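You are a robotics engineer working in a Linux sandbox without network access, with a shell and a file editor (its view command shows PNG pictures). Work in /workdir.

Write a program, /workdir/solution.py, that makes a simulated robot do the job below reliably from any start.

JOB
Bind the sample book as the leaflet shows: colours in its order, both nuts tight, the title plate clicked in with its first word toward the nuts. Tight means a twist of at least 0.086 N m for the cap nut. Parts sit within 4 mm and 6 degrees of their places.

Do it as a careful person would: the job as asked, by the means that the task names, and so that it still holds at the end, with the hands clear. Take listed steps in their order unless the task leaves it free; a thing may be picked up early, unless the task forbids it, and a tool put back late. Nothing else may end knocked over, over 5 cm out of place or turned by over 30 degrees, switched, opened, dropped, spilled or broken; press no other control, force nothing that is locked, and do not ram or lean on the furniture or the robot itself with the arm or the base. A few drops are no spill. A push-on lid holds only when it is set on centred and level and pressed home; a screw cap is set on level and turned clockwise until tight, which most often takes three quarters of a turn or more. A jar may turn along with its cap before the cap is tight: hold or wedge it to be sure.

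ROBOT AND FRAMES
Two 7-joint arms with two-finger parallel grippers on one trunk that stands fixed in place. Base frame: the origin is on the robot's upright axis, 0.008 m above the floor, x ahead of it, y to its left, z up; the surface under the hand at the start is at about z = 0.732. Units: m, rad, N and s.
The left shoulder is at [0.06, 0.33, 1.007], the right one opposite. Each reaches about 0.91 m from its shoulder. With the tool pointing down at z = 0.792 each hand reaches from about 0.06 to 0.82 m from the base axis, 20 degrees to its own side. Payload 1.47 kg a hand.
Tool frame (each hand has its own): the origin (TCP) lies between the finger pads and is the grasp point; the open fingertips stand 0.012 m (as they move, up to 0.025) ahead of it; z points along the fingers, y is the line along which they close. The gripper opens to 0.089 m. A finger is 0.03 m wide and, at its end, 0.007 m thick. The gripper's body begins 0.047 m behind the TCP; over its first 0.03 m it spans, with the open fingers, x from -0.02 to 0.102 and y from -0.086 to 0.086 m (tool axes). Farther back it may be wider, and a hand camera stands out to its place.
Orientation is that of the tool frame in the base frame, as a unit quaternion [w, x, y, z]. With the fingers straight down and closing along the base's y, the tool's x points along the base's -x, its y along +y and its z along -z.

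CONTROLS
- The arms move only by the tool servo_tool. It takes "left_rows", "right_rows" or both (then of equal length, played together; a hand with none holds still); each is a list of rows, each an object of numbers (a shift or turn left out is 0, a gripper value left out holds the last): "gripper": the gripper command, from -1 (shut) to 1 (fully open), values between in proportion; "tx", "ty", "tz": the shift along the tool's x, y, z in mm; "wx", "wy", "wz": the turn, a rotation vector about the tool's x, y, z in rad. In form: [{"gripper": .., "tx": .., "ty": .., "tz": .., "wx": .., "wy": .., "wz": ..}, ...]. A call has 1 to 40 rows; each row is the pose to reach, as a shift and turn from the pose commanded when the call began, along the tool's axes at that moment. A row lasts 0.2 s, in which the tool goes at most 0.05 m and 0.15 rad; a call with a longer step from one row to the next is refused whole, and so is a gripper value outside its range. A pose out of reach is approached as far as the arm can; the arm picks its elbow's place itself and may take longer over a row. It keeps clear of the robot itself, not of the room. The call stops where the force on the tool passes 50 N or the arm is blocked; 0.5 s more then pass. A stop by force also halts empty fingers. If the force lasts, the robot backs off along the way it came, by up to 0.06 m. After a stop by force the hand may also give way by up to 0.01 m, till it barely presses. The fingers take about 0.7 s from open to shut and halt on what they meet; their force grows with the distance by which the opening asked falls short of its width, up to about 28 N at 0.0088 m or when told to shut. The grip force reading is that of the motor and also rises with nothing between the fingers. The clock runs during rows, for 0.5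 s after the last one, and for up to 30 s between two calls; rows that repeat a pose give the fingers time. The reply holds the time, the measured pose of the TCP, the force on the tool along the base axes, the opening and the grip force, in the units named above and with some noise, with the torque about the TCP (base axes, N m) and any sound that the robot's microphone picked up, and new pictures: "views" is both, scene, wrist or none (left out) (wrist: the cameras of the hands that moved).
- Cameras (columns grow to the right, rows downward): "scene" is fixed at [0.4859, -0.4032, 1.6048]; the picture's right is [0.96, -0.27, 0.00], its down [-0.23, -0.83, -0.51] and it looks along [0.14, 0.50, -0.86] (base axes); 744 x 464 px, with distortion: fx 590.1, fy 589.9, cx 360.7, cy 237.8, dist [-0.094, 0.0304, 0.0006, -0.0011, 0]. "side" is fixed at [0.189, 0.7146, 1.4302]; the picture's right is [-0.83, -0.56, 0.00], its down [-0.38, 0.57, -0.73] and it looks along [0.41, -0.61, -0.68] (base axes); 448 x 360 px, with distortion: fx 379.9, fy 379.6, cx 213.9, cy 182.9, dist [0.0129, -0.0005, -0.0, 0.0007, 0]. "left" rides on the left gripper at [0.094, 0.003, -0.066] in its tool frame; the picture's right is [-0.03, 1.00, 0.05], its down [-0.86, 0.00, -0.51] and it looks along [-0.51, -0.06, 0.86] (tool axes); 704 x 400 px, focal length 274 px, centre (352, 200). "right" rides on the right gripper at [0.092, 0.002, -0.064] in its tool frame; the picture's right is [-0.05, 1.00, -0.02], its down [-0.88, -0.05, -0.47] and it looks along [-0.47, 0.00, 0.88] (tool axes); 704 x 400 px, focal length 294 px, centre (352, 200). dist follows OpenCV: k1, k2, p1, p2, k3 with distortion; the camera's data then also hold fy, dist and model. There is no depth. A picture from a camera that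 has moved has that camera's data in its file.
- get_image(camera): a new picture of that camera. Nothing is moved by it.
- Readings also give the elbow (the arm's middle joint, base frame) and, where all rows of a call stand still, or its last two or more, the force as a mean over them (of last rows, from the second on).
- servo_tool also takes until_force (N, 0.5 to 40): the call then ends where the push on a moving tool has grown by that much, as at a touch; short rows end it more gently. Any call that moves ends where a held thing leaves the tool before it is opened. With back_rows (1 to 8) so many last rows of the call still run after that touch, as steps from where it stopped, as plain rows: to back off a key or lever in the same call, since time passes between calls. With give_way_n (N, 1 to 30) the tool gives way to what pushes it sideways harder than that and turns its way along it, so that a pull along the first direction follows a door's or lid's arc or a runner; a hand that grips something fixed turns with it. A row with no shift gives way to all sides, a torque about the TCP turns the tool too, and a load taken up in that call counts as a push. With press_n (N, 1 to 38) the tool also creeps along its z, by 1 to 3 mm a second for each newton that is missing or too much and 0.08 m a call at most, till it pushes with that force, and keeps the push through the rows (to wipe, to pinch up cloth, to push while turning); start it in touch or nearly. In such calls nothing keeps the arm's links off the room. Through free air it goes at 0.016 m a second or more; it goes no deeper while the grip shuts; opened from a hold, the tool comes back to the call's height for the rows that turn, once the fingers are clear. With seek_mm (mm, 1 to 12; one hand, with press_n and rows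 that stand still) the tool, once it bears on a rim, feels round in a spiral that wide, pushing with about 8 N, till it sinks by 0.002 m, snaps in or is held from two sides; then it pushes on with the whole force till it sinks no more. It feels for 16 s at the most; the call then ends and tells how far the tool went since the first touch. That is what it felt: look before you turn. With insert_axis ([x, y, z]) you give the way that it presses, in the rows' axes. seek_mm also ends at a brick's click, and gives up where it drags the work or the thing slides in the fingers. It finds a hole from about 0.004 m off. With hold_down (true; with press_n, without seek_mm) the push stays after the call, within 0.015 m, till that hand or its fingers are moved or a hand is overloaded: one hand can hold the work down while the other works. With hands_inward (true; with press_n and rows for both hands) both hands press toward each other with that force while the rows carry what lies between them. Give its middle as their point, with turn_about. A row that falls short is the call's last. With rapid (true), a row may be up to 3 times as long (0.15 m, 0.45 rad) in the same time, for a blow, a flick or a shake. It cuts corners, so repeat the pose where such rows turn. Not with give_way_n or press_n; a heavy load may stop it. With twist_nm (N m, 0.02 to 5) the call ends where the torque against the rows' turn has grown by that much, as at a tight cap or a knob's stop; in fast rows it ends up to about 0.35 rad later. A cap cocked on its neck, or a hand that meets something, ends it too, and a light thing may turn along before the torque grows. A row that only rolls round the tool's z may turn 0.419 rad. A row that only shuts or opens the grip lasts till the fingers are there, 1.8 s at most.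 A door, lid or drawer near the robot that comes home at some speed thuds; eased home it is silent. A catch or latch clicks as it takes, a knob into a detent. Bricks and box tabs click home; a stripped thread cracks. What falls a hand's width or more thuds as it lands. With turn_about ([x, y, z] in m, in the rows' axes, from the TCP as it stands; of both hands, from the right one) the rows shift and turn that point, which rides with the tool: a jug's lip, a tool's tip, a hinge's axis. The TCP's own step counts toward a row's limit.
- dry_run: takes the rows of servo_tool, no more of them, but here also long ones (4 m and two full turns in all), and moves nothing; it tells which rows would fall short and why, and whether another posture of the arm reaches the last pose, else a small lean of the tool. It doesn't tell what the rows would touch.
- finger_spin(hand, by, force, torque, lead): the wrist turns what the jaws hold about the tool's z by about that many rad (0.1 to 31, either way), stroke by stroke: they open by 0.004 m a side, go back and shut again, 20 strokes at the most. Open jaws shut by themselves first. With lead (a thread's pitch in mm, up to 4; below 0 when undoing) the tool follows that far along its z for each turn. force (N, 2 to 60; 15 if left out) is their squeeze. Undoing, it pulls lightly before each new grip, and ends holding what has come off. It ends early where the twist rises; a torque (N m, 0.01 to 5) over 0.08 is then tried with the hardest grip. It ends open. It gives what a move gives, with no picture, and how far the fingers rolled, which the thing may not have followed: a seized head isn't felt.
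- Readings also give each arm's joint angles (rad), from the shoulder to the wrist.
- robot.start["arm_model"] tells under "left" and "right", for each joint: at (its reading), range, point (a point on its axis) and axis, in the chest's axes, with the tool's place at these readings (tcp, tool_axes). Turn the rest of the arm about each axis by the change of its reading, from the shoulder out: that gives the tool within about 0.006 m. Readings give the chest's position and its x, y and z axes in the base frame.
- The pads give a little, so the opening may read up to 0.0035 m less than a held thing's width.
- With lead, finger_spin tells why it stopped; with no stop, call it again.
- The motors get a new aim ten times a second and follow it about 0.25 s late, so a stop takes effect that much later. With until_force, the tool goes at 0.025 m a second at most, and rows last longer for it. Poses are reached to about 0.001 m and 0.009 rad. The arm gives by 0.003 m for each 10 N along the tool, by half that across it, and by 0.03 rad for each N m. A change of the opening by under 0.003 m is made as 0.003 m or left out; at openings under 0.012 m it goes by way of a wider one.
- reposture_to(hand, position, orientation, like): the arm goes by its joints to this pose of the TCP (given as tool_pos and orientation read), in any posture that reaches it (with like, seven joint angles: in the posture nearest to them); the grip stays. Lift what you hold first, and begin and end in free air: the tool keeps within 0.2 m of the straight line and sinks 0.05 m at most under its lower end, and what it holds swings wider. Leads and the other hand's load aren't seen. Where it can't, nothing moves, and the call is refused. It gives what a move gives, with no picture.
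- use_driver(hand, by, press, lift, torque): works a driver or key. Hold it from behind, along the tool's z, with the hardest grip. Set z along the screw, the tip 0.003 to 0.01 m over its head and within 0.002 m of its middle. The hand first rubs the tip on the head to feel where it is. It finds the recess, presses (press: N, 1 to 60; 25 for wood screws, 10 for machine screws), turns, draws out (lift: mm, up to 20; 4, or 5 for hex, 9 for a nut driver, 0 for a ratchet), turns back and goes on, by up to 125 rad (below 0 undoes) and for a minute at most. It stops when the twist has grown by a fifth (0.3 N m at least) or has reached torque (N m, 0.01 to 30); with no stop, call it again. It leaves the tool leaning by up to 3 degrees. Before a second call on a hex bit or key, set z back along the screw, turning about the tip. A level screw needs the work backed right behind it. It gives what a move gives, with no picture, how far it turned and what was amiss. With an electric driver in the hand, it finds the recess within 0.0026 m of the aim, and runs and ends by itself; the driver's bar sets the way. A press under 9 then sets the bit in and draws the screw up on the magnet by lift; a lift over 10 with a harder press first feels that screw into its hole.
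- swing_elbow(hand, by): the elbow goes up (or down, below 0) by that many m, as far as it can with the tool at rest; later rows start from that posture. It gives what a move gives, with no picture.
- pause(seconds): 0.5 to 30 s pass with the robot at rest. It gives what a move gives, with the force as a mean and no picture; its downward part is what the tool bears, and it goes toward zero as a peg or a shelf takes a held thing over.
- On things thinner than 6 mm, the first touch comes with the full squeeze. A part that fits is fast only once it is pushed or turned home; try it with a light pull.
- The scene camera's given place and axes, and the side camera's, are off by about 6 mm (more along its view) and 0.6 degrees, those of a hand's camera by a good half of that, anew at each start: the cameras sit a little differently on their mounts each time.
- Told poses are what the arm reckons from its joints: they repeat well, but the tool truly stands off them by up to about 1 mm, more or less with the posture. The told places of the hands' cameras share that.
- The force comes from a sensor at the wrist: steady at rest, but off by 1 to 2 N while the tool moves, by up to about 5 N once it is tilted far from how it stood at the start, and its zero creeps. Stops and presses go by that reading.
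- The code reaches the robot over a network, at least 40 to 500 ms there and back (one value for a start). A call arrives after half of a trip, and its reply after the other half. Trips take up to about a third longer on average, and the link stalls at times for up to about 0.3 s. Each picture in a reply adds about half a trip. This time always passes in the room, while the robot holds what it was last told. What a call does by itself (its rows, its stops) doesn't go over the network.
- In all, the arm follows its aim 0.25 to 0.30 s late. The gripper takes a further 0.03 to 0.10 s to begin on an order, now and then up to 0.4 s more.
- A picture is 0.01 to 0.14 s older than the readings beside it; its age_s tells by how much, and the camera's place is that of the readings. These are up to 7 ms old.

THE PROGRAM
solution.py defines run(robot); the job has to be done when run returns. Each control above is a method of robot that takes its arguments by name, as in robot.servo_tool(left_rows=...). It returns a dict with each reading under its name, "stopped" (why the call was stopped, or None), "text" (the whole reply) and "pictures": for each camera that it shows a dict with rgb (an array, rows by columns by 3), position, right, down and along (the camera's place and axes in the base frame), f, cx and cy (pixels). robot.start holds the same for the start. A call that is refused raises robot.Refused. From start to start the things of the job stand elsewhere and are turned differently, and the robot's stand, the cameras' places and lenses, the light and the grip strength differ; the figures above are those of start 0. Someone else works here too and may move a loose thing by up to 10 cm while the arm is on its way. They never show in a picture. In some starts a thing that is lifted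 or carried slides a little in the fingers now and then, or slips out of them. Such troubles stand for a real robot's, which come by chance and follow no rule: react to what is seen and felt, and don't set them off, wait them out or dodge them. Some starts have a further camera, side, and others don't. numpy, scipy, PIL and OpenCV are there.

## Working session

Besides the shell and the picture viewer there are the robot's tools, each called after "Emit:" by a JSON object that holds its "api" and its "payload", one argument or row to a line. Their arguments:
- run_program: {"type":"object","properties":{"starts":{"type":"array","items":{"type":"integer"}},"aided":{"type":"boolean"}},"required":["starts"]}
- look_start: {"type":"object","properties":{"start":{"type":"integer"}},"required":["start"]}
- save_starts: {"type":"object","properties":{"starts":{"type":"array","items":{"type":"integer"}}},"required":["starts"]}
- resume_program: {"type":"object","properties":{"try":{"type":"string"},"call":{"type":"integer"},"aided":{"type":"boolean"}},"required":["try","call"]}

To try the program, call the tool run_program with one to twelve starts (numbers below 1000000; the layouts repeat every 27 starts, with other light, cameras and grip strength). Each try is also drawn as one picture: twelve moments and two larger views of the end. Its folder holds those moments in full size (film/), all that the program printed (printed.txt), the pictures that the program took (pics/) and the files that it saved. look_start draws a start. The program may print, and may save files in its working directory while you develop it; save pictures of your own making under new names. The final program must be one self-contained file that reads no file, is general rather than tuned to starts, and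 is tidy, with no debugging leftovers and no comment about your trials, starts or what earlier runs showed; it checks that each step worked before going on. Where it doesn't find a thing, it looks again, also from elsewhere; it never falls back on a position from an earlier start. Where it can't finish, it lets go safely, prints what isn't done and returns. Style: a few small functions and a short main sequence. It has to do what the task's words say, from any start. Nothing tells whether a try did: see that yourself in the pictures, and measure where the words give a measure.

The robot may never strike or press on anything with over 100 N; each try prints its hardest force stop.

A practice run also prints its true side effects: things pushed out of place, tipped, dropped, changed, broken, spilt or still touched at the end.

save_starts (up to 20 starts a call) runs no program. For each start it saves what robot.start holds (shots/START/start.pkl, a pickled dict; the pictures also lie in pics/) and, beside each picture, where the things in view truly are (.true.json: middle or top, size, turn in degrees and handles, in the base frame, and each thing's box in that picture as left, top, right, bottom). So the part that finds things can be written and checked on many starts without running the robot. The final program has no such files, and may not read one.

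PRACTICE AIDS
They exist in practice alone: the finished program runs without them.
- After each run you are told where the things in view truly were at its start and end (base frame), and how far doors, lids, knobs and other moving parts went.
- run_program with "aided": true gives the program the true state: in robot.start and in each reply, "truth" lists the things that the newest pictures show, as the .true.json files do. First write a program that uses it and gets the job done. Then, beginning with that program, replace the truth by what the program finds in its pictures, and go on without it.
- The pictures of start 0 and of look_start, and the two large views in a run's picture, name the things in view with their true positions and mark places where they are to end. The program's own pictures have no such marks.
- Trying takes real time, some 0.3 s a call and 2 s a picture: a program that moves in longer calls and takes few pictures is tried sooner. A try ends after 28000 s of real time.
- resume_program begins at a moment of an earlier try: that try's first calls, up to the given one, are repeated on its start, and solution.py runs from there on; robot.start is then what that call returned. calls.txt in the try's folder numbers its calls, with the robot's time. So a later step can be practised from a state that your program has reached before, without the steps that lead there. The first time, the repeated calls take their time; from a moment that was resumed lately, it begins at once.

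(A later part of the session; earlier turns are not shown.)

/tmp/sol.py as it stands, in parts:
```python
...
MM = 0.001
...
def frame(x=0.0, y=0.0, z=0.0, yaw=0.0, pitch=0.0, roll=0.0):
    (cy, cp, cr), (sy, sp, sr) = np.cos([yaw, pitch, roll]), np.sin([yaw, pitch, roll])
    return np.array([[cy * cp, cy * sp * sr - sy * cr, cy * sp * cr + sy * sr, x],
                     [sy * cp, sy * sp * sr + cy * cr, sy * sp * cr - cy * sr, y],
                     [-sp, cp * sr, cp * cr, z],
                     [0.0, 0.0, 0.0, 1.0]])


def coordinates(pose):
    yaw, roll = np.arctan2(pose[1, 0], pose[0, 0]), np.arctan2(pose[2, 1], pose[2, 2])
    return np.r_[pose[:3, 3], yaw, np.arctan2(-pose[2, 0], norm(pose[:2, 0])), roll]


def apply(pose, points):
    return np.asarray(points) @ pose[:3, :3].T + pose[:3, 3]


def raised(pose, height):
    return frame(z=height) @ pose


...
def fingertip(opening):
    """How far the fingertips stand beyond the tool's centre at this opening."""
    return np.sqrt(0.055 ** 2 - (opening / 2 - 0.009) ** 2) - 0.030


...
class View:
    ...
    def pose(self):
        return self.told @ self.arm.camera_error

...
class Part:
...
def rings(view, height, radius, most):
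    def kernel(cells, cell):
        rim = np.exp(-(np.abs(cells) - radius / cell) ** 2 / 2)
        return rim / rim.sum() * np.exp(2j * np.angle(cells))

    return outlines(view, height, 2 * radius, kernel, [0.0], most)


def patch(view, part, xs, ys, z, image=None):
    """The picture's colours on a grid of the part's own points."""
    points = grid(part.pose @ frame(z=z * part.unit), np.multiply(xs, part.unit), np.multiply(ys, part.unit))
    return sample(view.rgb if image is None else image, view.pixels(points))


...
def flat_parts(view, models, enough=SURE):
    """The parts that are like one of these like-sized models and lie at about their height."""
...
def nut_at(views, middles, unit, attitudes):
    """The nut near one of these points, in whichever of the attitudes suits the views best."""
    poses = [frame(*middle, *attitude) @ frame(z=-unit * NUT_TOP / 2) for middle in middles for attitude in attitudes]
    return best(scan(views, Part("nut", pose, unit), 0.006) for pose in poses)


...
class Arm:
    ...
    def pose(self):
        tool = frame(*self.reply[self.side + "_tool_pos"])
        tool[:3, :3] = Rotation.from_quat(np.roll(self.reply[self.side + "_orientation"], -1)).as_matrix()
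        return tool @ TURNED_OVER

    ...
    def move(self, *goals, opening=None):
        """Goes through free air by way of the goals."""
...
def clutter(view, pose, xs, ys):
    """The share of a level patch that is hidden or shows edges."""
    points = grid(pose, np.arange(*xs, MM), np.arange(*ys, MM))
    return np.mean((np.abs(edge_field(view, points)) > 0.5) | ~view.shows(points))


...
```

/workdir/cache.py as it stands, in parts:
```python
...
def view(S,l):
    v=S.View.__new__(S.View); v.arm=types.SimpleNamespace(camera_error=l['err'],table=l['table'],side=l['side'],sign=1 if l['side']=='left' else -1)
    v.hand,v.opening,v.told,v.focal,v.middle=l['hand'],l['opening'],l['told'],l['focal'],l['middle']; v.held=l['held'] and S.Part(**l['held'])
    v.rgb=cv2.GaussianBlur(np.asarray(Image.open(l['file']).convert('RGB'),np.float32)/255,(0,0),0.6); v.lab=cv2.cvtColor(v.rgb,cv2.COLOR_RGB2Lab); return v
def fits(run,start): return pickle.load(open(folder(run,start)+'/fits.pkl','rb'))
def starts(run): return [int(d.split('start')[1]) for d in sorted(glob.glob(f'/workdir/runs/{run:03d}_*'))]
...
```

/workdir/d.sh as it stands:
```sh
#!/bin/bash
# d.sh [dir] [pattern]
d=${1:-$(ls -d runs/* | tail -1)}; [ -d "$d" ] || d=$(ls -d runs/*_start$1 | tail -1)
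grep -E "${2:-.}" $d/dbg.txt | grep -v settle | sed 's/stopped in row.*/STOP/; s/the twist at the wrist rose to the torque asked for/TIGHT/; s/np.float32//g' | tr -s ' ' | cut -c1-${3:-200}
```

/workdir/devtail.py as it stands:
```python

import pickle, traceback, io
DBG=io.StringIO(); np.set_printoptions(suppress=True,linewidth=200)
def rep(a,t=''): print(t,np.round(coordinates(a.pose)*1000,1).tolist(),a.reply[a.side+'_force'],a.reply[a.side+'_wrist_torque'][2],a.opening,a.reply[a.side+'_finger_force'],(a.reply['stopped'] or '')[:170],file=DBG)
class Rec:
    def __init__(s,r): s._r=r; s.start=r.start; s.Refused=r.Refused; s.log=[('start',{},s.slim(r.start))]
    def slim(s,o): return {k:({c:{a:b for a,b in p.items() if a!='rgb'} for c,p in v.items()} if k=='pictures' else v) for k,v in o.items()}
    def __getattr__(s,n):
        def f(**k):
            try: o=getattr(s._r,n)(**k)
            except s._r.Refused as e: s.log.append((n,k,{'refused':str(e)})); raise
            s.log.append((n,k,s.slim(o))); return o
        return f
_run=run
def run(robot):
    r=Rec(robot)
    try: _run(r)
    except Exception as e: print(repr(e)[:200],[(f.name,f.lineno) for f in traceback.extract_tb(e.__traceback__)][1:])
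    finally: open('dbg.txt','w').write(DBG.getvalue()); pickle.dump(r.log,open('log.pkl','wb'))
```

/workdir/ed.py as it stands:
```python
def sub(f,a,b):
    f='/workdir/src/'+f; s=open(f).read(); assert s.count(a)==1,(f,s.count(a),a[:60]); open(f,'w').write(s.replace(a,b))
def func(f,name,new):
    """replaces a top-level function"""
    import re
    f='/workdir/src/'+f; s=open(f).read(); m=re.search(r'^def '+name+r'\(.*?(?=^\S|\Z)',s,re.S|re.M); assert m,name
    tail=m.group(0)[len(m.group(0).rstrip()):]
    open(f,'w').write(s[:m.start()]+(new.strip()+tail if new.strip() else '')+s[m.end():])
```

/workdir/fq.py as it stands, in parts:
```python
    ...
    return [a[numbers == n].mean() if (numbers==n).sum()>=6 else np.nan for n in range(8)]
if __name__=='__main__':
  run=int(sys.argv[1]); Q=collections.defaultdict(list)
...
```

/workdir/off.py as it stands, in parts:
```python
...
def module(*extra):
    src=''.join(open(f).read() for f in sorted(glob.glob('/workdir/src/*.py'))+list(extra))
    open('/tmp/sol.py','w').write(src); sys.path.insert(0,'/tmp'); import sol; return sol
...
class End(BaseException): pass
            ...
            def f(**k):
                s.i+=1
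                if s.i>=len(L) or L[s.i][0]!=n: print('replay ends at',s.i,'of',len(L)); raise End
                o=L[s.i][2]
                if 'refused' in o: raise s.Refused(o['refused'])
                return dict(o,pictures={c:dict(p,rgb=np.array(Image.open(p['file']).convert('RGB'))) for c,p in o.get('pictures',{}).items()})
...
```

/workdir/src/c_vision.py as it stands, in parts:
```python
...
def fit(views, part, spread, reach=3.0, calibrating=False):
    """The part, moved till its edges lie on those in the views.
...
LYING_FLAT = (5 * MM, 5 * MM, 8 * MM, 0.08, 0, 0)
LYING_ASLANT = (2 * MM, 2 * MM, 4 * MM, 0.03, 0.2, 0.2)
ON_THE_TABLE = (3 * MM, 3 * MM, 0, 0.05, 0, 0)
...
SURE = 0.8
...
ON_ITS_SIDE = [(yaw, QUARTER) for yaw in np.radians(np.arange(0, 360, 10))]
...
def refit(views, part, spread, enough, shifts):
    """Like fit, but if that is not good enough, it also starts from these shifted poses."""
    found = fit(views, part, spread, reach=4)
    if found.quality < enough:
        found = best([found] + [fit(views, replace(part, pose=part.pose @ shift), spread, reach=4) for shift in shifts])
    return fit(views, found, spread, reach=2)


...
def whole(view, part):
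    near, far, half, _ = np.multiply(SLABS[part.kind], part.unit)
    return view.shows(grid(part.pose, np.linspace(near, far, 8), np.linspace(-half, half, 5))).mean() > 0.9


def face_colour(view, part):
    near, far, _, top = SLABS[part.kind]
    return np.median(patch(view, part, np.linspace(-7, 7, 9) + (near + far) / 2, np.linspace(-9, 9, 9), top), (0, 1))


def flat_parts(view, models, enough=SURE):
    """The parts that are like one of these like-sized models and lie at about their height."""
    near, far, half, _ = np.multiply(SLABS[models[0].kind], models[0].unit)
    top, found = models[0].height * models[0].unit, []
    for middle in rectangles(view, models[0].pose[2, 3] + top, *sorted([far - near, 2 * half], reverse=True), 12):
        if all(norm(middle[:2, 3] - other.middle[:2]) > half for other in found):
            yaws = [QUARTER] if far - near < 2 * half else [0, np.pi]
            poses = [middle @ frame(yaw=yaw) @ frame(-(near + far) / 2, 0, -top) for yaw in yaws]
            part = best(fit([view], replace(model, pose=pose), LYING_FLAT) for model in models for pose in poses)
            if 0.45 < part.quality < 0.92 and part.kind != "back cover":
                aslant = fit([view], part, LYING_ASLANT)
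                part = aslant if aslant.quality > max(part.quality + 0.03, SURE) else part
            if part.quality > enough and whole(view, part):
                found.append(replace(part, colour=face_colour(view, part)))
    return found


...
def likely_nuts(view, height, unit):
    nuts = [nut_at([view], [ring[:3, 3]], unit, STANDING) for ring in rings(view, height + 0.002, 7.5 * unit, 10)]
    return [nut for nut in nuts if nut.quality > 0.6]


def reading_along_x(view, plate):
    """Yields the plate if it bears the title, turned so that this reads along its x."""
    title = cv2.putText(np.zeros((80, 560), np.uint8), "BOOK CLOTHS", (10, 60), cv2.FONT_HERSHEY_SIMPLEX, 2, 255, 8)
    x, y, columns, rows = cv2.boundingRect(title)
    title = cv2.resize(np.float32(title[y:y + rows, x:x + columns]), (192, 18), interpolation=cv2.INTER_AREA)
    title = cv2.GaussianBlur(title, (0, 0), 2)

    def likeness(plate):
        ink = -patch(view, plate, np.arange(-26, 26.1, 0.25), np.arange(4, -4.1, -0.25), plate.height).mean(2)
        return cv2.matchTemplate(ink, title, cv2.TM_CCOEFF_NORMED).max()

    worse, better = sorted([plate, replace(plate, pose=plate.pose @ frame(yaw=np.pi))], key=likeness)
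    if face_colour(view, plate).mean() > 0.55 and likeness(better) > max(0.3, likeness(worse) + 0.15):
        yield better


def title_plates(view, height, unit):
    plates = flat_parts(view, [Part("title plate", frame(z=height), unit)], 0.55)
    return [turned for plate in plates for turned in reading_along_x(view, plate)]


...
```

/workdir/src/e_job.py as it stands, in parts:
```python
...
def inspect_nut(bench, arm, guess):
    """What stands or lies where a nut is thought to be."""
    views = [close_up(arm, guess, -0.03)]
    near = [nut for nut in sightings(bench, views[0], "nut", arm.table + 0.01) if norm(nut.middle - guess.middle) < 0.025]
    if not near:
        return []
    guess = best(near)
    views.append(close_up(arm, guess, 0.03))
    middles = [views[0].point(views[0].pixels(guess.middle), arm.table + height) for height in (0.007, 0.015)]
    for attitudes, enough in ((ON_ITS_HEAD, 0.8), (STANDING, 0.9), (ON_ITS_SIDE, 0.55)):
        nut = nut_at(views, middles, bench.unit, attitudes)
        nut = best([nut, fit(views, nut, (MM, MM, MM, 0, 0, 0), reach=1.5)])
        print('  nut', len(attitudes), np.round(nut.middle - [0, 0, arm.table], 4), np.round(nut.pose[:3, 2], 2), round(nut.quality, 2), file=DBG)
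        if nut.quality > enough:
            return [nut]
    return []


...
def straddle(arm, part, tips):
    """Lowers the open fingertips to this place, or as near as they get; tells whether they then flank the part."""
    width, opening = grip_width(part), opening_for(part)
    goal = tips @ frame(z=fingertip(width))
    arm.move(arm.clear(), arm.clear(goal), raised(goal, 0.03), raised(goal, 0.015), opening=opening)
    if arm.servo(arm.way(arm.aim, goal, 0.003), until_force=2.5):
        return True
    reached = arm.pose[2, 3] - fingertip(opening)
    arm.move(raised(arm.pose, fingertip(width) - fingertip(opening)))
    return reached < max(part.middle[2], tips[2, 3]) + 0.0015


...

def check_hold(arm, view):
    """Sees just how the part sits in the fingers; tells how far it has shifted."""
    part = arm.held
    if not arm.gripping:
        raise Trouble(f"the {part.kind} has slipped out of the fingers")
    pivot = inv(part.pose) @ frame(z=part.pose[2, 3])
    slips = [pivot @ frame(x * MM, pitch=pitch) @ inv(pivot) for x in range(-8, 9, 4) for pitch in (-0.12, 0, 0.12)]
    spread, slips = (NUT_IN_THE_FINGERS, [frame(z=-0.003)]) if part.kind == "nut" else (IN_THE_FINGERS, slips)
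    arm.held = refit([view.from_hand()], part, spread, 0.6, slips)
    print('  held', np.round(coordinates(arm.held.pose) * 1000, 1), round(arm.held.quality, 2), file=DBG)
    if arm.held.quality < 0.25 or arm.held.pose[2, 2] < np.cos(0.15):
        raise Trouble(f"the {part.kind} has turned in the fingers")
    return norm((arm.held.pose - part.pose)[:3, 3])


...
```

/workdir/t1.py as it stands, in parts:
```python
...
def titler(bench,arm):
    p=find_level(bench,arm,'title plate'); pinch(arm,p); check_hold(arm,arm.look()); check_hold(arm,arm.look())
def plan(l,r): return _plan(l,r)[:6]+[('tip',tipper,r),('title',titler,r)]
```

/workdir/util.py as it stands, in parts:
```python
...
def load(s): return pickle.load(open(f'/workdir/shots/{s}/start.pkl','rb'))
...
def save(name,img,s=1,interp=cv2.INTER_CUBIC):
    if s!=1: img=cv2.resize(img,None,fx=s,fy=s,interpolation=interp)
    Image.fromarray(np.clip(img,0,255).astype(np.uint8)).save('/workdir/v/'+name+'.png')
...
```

View /workdir/v/a.png

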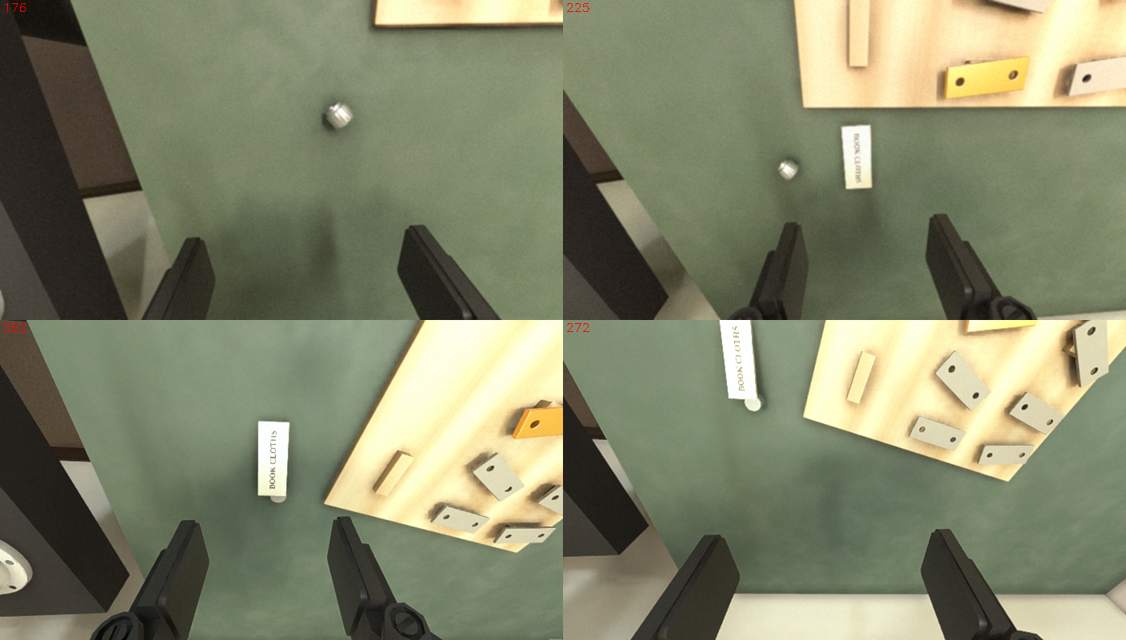

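```bash
cd /workdir && (python cache.py runs/039_start2 & python cache.py runs/039_start4; wait) && cat > dt.py <<'E'
from cache import *
S=module(); np.set_printoptions(suppress=True,linewidth=200,precision=3)
title = cv2.putText(np.zeros((80, 560), np.uint8), "BOOK CLOTHS", (10, 60), cv2.FONT_HERSHEY_SIMPLEX, 2, 255, 8)
x, y, columns, rows = cv2.boundingRect(title)
title = cv2.GaussianBlur(cv2.resize(np.float32(title[y:y + rows, x:x + columns]), (192, 18), interpolation=cv2.INTER_AREA), (0, 0), 2)
def lk(view,plate):
    ink = -S.patch(view, plate, np.arange(-26, 26.1, 0.25), np.arange(4, -4.1, -0.25), plate.height).mean(2)
    return round(float(cv2.matchTemplate(ink, title, cv2.TM_CCOEFF_NORMED).max()),2)
for s,cs in ((2,(213,225,227)),(4,(250,262,264,266))):
    F,V=fits(39,s); unit=[f[4]['unit'] for f in F if f[4]['kind']=='spacer'][-1]
    for c in cs:
        c=min(i for i in V if i>=c); v=view(S,V[c])
        for p in S.flat_parts(v,[S.Part('title plate',S.frame(z=v.arm.table),unit)],0.4): print(s,c,S.coordinates(p.pose),v.arm.table.round(3),p.quality,lk(v,p),lk(v,S.replace(p,pose=p.pose@S.frame(yaw=np.pi))))
F,V=fits(39,2); v=view(S,V[176]); unit=[f[4]['unit'] for f in F if f[4]['kind']=='spacer'][-1]
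for r in S.rings(v,v.arm.table+0.012,7.5*unit,10): print(r[:3,3],S.nut_at([v],[r[:3,3]],unit,S.STANDING).quality)
F,V=fits(39,4); v=view(S,V[252])
print(v.hand[:3,3],[round(S.clutter(v,S.frame(0.42+a,-0.2+b,v.arm.table,-np.pi/2),(-0.025, 0.13), (-0.045, 0.045)),3).item() for a in (0.0, -0.02, 0.03, 0.06) for b in (0,-.03,.03)])
E
python dt.py
```

```text
2 213 [ 0.577 -0.155  0.73   0.052 -0.     0.   ] 0.735 0.93644696 0.22 0.21
2 213 [ 0.583 -0.097  0.727  2.869 -0.     0.   ] 0.735 0.87748915 0.21 0.22
2 213 [ 0.486 -0.114  0.738  1.392 -0.     0.   ] 0.735 0.5075891 0.17 0.45
2 213 [ 0.666 -0.153  0.736 -3.067 -0.     0.   ] 0.735 0.6795215 0.13 0.23
2 213 [ 0.588 -0.039  0.732 -3.031  0.085 -0.005] 0.735 0.8001812 0.14 0.25
2 225 [ 0.48  -0.2    0.737  1.567 -0.     0.   ] 0.735 0.98715395 0.18 0.33
2 225 [ 0.579 -0.143  0.729  0.051  0.033 -0.021] 0.735 0.9550316 0.25 0.22
2 227 [ 0.564  0.04   0.736 -0.031 -0.     0.   ] 0.735 0.678963 0.15 0.21
2 227 [ 0.641 -0.142  0.735 -3.063  0.074 -0.027] 0.735 0.8648914 0.1 0.23
2 227 [ 0.545 -0.138  0.732 -3.082 -0.     0.   ] 0.735 0.9302585 0.17 0.1
2 227 [ 0.66   0.028  0.734 -0.316 -0.038  0.005] 0.735 0.8089869 0.2 0.23
2 227 [ 0.646 -0.075  0.729 -2.916 -0.     0.   ] 0.735 0.8506781 0.23 0.21
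4 250 [ 0.648 -0.171  0.745  0.078 -0.     0.   ] 0.751 0.9734543 0.25 0.23
4 250 [ 0.614 -0.283  0.747  2.823 -0.     0.   ] 0.751 0.89395034 0.22 0.22
4 250 [ 0.626 -0.226  0.75  -0.657  0.043 -0.008] 0.751 0.8962277 0.22 0.21
4 250 [ 0.708 -0.254  0.751  2.697 -0.     0.   ] 0.751 0.4012222 0.14 0.29
4 250 [ 0.704 -0.308  0.749  3.133 -0.     0.   ] 0.751 0.8681061 0.19 0.2
4 262 [ 0.422 -0.198  0.756  1.517 -0.     0.   ] 0.751 0.5377479 0.28 0.11
4 262 [ 0.612 -0.276  0.752 -0.353 -0.     0.   ] 0.751 0.4627312 0.3 0.11
4 262 [ 0.627 -0.282  0.749 -0.319 -0.     0.   ] 0.751 0.80511457 0.18 0.19
4 264 [ 0.706 -0.251  0.749  2.712 -0.     0.   ] 0.751 0.8931566 0.22 0.15
4 264 [ 0.689 -0.296  0.752  3.122 -0.     0.   ] 0.751 0.8927816 0.25 0.16
4 264 [ 0.605 -0.275  0.741  2.824 -0.     0.   ] 0.751 0.9209253 0.22 0.22
4 264 [ 0.62  -0.221  0.74   2.485 -0.     0.   ] 0.751 0.91696864 0.22 0.21
4 264 [ 0.691 -0.314  0.751 -0.322 -0.     0.   ] 0.751 0.44243196 0.21 0.09
4 264 [ 0.718 -0.229  0.753  2.719 -0.     0.   ] 0.751 0.51690286 0.35 0.37
4 266 [ 0.639 -0.176  0.741 -3.08  -0.116  0.012] 0.751 0.9284616 0.24 0.21
4 266 [ 0.741 -0.143  0.751 -0.337 -0.     0.   ] 0.751 0.8591639 0.14 0.21
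4 266 [ 0.71  -0.259  0.751 -0.429 -0.     0.   ] 0.751 0.8472723 0.23 0.13
4 266 [ 0.732 -0.201  0.749  2.206 -0.     0.   ] 0.751 0.7978599 0.19 0.13
4 266 [ 0.695 -0.304  0.751 -0.021 -0.     0.   ] 0.751 0.7799505 0.27 0.14
4 266 [ 0.606 -0.28   0.748 -0.317 -0.     0.   ] 0.751 0.8195439 0.15 0.18
4 266 [ 0.62  -0.229  0.747 -0.674  0.086  0.011] 0.751 0.86150616 0.15 0.19
[ 0.42  -0.204  0.747] 0.6476362
[ 0.239 -0.258  0.747] 0.3583178
[ 0.469 -0.221  0.98 ] [0.017, 0.017, 0.017, 0.017, 0.017, 0.017, 0.057, 0.047, 0.058, 0.125, 0.095, 0.14]
```

```bash
cd /workdir && ./d.sh runs/039_start2 " nut " | head -6; python - <<'E'
from ed import *
sub('c_vision.py','''            if 0.45 < part.quality < 0.92 and part.kind != "back cover":
                aslant = fit([view], part, LYING_ASLANT)
                part = aslant if aslant.quality > max(part.quality + 0.03, SURE) else part
''','''            if 0.4 < part.quality < 0.92 and part.kind != "back cover":
                part = tilted(view, part)
''')
sub('c_vision.py','def flat_parts(','''def tilted(view, part):
    """The part, tilted if that suits the view clearly better."""
    middle = frame(*apply(inv(part.pose), part.middle))
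    tilts = [middle @ frame(0, 0, 0, 0, *tilt) @ inv(middle) for tilt in ((-0.2, 0), (0.2, 0), (0, -0.25), (0, 0.25))]
    found = refit([view], part, LYING_ASLANT, SURE, tilts)
    return found if found.quality > max(part.quality + 0.05, 0.88) else part


def flat_parts(''')
sub('c_vision.py','LYING_ASLANT = (2 * MM, 2 * MM, 4 * MM, 0.03, 0.2, 0.2)','LYING_ASLANT = (4 * MM, 4 * MM, 6 * MM, 0.05, 0.2, 0.2)')
sub('e_job.py','arm.move(raised(arm.pose, fingertip(width) - fingertip(opening)))','arm.move(raised(arm.pose, fingertip(width - 0.002) - fingertip(opening) + 0.6 * MM))')
E
cat > tc.py <<'E'
# collects title patches
from cache import *
S=module(); P=[]
for run in (37,39):
  for s in starts(run):
    F,V=fits(run,s); seen=set()
    for n,i,vs,g,o in F:
        if o['kind']=='title plate' and o['quality']>0.55 and 'check_hold' not in n:
            key=(i,*np.round(o['pose'][:2,3]/0.02))
            if key in seen: continue
            seen.add(key); v=view(S,vs[0]); p=S.fit([v],S.Part(**o),S.LYING_FLAT)
            if p.quality>0.55 and S.whole(v,p) and S.face_colour(v,p).mean()>0.55:
                P.append((f'{run}:{s}:{i}',S.patch(v,p,np.arange(-26,26.1,.25),np.arange(6,-6.1,-.25),p.height).mean(2),np.linalg.norm(v.pose[:3,3]-p.middle)))
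pickle.dump(P,open('/tmp/titles.pkl','wb')); print(len(P))
F,V=fits(39,4); v=view(S,V[262]); t=time.time()
for p in S.flat_parts(v,[S.Part('title plate',S.frame(z=v.arm.table),0.00104)],0.4): print(S.coordinates(p.pose).round(3),p.quality,time.time()-t)
E
python tc.py
```

```text
 nut 1 [ 0.5401 -0.1803 0.007 ] [ 0. 0. -1.] 0.36
 nut 1 [ 0.542 -0.1767 0.0071] [0. 0. 1.] 0.99
found nut None [ 0.542 -0.1767 0.7423] 0.0 0.99
 nut 1 [ 0.4214 -0.203 0.0074] [ 0. 0. -1.] 0.38
 nut 1 [ 0.4199 -0.2039 0.007 ] [0. 0. 1.] 0.67
 nut 36 [ 0.4199 -0.2039 0.007 ] [ 0.64 -0.77 0. ] 0.55
561
[ 0.422 -0.199  0.76  -1.619 -0.251  0.01 ] 0.99092275 1.0676522254943848
[ 0.612 -0.276  0.752 -0.353 -0.     0.   ] 0.46150047 1.067941665649414
[ 0.627 -0.282  0.749  2.822 -0.     0.   ] 0.80222887 1.068035364151001
```

```bash
cd /workdir && grep -h " nut 36" runs/03[3-9]*/dbg.txt | awk '{print $NF}' | sort -n | tr '\n' ' '; cat > te.py <<'E'
from off import *
P=pickle.load(open('/tmp/titles.pkl','rb'))
title = cv2.putText(np.zeros((80, 560), np.uint8), "BOOK CLOTHS", (10, 60), cv2.FONT_HERSHEY_SIMPLEX, 2, 255, 8)
x, y, columns, rows = cv2.boundingRect(title)
t0=cv2.resize(np.float32(title[y:y + rows, x:x + columns]), (192, 18), interpolation=cv2.INTER_AREA)
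T=cv2.GaussianBlur(t0,(0,0),2)
def old(p): return cv2.matchTemplate(-p[8:-8],T,cv2.TM_CCOEFF_NORMED).max()
def flat(p): return np.float32(cv2.morphologyEx(p,cv2.MORPH_BLACKHAT,np.ones((31,1))))
def new(p): return cv2.matchTemplate(flat(p)[8:-8],T,cv2.TM_CCOEFF_NORMED).max()
T2=cv2.GaussianBlur(np.pad(t0,((5,5),(0,0))),(0,0),2)
def new2(p): return cv2.matchTemplate(flat(p)[4:-4],T2,cv2.TM_CCOEFF_NORMED).max()
if __name__=='__main__':
  R=np.array([[sorted([f(p),f(p[::-1,::-1].copy())]) for f in (old,new,new2)] for n,p,d in P])
  text=R[:,2,1]>0.45; print(text.sum(), np.histogram(R[:,2,1],np.arange(0,1.01,0.05))[0])
  for k in range(3): print(k,'text best',np.percentile(R[text,k,1],[0,5,50]).round(2),'margin',np.percentile(R[text,k,1]-R[text,k,0],[0,5,50]).round(2),'other',R[~text,k,1].max().round(2))
  idx=np.where(text)[0]; idx=idx[np.argsort(R[idx,1,1]-R[idx,1,0])]; ims=[]
  for i in list(idx[:12])+list(idx[-4:])+list(np.where(~text)[0][np.argsort(-R[~text,2,1])[:4]]):
    im=cv2.resize(np.uint8(np.dstack([P[i][1]]*3)*255),None,fx=1.5,fy=1.5); cv2.putText(im,'%s %.2f '%(P[i][0],P[i][2])+' '.join('%.2f'%a for a in R[i,1:].ravel()),(2,12),0,0.42,(255,0,0),1); ims.append(im)
  save('a',tile(ims,4))
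E
python te.py
```

```text
0.55 0.59 0.63 0.63 0.65 0.66 0.66 0.68 0.7 0.71 0.71 0.72 132 [  2   5   7  13  23  98 274   3   0   1   1  16  32  32  40  10   0   0
   0   0]
0 text best [0.06 0.09 0.3 ] margin [0.   0.03 0.2 ] other 0.38
1 text best [0.05 0.09 0.29] margin [0.01 0.04 0.19] other 0.32
2 text best [0.47 0.56 0.67] margin [0.02 0.08 0.14] other 0.37
```

View /workdir/v/a.png

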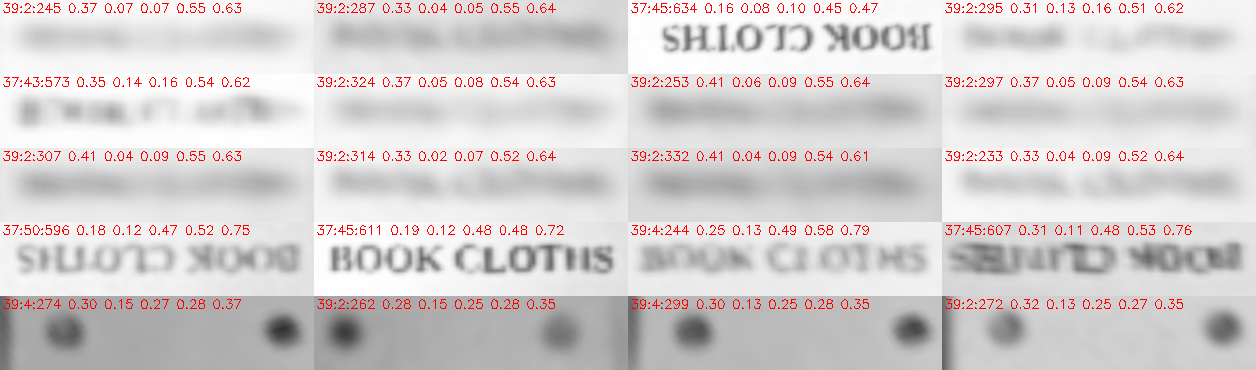

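```bash
cd /workdir && cat > te2.py <<'E'
from te import *
def mk(w,h,blur):
    T=cv2.GaussianBlur(np.pad(cv2.resize(np.float32(title[y:y + rows, x:x + columns]), (w, h), interpolation=cv2.INTER_AREA),((5,5),(0,0))),(0,0),blur)
    return lambda p:cv2.matchTemplate(np.pad(flat(p)[4:-4],((0,0),(8,8))),T,cv2.TM_CCOEFF_NORMED).max()
fl=lambda p:p[::-1,::-1].copy()
text=np.array([max(new2(p),new2(fl(p)))>0.45 for n,p,d in P]); d=np.array([q[2] for q in P])
sg=np.array([np.sign(old(p)-old(fl(p))) for n,p,_ in P]); near=text&(d<0.24); print(near.sum())
o=np.array([[old(p),old(fl(p))] for n,p,_ in P]); print('old',np.percentile(o[near].max(1),[0,5,50]).round(2),np.percentile(np.abs(o[near,0]-o[near,1]),[0,5,50]).round(2))
for w,h,b in ((188,18,2),(192,18,2),(196,18,2),(192,18,3),(192,20,2),(192,18,1.5)):
    f=mk(w,h,b); r=np.array([[f(p),f(fl(p))] for n,p,_ in P]); m=(r[:,0]-r[:,1])*sg
    print(w,h,b,np.percentile(r[text].max(1),[0,5,50]).round(2),'margin',np.sort(m[near])[:4].round(2),np.median(m[near]).round(2),'other',r[~text].max().round(2))
E
python te2.py
```

```text
57
old [0.1  0.27 0.33] [0.03 0.14 0.23]
188 18 2 [0.56 0.62 0.7 ] margin [0.12 0.12 0.14 0.14] 0.19 other 0.37
192 18 2 [0.55 0.57 0.67] margin [0.1  0.1  0.11 0.11] 0.17 other 0.37
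196 18 2 [0.54 0.57 0.63] margin [0.07 0.09 0.1  0.1 ] 0.13 other 0.36
192 18 3 [0.53 0.57 0.74] margin [0.08 0.08 0.08 0.09] 0.16 other 0.44
192 20 2 [0.54 0.56 0.65] margin [0.09 0.1  0.1  0.11] 0.16 other 0.37
192 18 1.5 [0.53 0.55 0.61] margin [0.1  0.11 0.11 0.12] 0.16 other 0.33
```

```bash
cd /workdir && python - <<'E'
from ed import *
func('c_vision.py','reading_along_x','''
def reading_along_x(view, plate):
    """Yields the plate if it bears the title, turned so that this reads along its x."""
    title = cv2.putText(np.zeros((80, 560), np.uint8), "BOOK CLOTHS", (10, 60), cv2.FONT_HERSHEY_SIMPLEX, 2, 255, 8)
    x, y, columns, rows = cv2.boundingRect(title)
    title = cv2.resize(np.float32(title[y:y + rows, x:x + columns]), (188, 18), interpolation=cv2.INTER_AREA)
    title = cv2.GaussianBlur(np.pad(title, ((5, 5), (0, 0))), (0, 0), 2)

    def likeness(plate):
        face = patch(view, plate, np.arange(-28, 28.1, 0.25), np.arange(5, -5.1, -0.25), plate.height).mean(2)
        return cv2.matchTemplate(face.max(0) - face, title, cv2.TM_CCOEFF_NORMED).max()

    worse, better = sorted([plate, replace(plate, pose=plate.pose @ frame(yaw=np.pi))], key=likeness)
    if face_colour(view, plate).mean() > 0.45 and likeness(better) > max(0.48, likeness(worse) + 0.05):
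        yield better
''')
sub('e_job.py','(ON_ITS_SIDE, 0.55)','(ON_ITS_SIDE, 0.48)')
sub('c_vision.py','if nut.quality > 0.6]','if nut.quality > 0.55]')
E
cat > tq.py <<'E'
from cache import *
S=module(); np.set_printoptions(suppress=True,linewidth=200,precision=3)
for run,ss in ((37,(40,42,43,44,45,46,48,49,50)),(39,(2,4))):
  for s in ss:
    F,V=fits(run,s); cs=sorted({f[1] for f in F if f[4]['kind']=='title plate' and 'sightings' in f[0] or f[4]['kind']=='title plate' and 'flat_parts' in f[0]})[:7 if run==37 else 11]; unit=F[-1][4]['unit']; out=[]; t=time.time()
    for c in cs:
        v=view(S,V[c]); out.append('%d:'%c+','.join('(%.2f %.2f %d)'%(*p.middle[:2],np.degrees(S.coordinates(p.pose)[3])) for p in S.title_plates(v,v.arm.table+0.01,unit)))
    print(s,' '.join(out),round((time.time()-t)/len(cs),1))
E
python tq.py | sed 's/0\././g'
```

```text
40 583: 585:(.53 -.28 -110) 587:(.53 -.28 -110) 589: 591: 593:(.53 -.28 -110) 617: 1.1
42 613: 615: 617:(.56 -.19 70) 619:(.56 -.19 70) 621:(.56 -.19 71) 623:(.56 -.19 70) 644: 1.0
43 565: 567: 569:(.59 -.18 -88) 571:(.59 -.18 -88) 573:(.59 -.18 -88) 575:(.59 -.18 -87) 599: 1.0
44 573: 575: 577:(.58 -.19 93) 579:(.58 -.20 93) 581:(.58 -.20 93) 583:(.58 -.19 93) 607: 1.0
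45 601: 603: 605:(.51 -.19 -93) 607:(.51 -.19 -93) 609:(.51 -.19 -93) 611:(.51 -.19 -93) 634: 1.1
46 580: 582: 584:(.56 -.16 -74) 586:(.56 -.17 -74) 588:(.56 -.17 -74) 590:(.56 -.16 -74) 612: 1.1
48 609: 611:(.54 -.29 -103) 613:(.54 -.29 -103) 615: 617: 619:(.54 -.29 -103) 643: 1.0
49 611: 613: 615:(.59 -.19 84) 617:(.59 -.20 84) 619:(.59 -.20 84) 621:(.59 -.19 84) 643: 1.1
50 586: 588: 590:(.53 -.21 88) 592:(.53 -.22 88) 594: 596:(.54 -.21 88) 620: 1.2
2 205: 207:(.48 -.11 -99) 209:(.48 -.11 -99) 211:(.48 -.11 -99) 213:(.49 -.11 -99) 225:(.48 -.20 -90) 227: 229:(.48 -.20 -90) 231:(.48 -.20 -90) 233:(.48 -.20 -90) 235:(.48 -.19 -90) 1.4
4 242:(.52 -.21 74) 244:(.52 -.21 74) 246:(.52 -.21 74) 248: 250:(.52 -.21 74) 262:(.42 -.20 87) 264: 266:(.42 -.20 84) 268: 270: 272: 1.3
```

```bash
cd /workdir && cat src/*.py devtail.py > solution.py; python -c "import solution"
```

```text
(no output)
```

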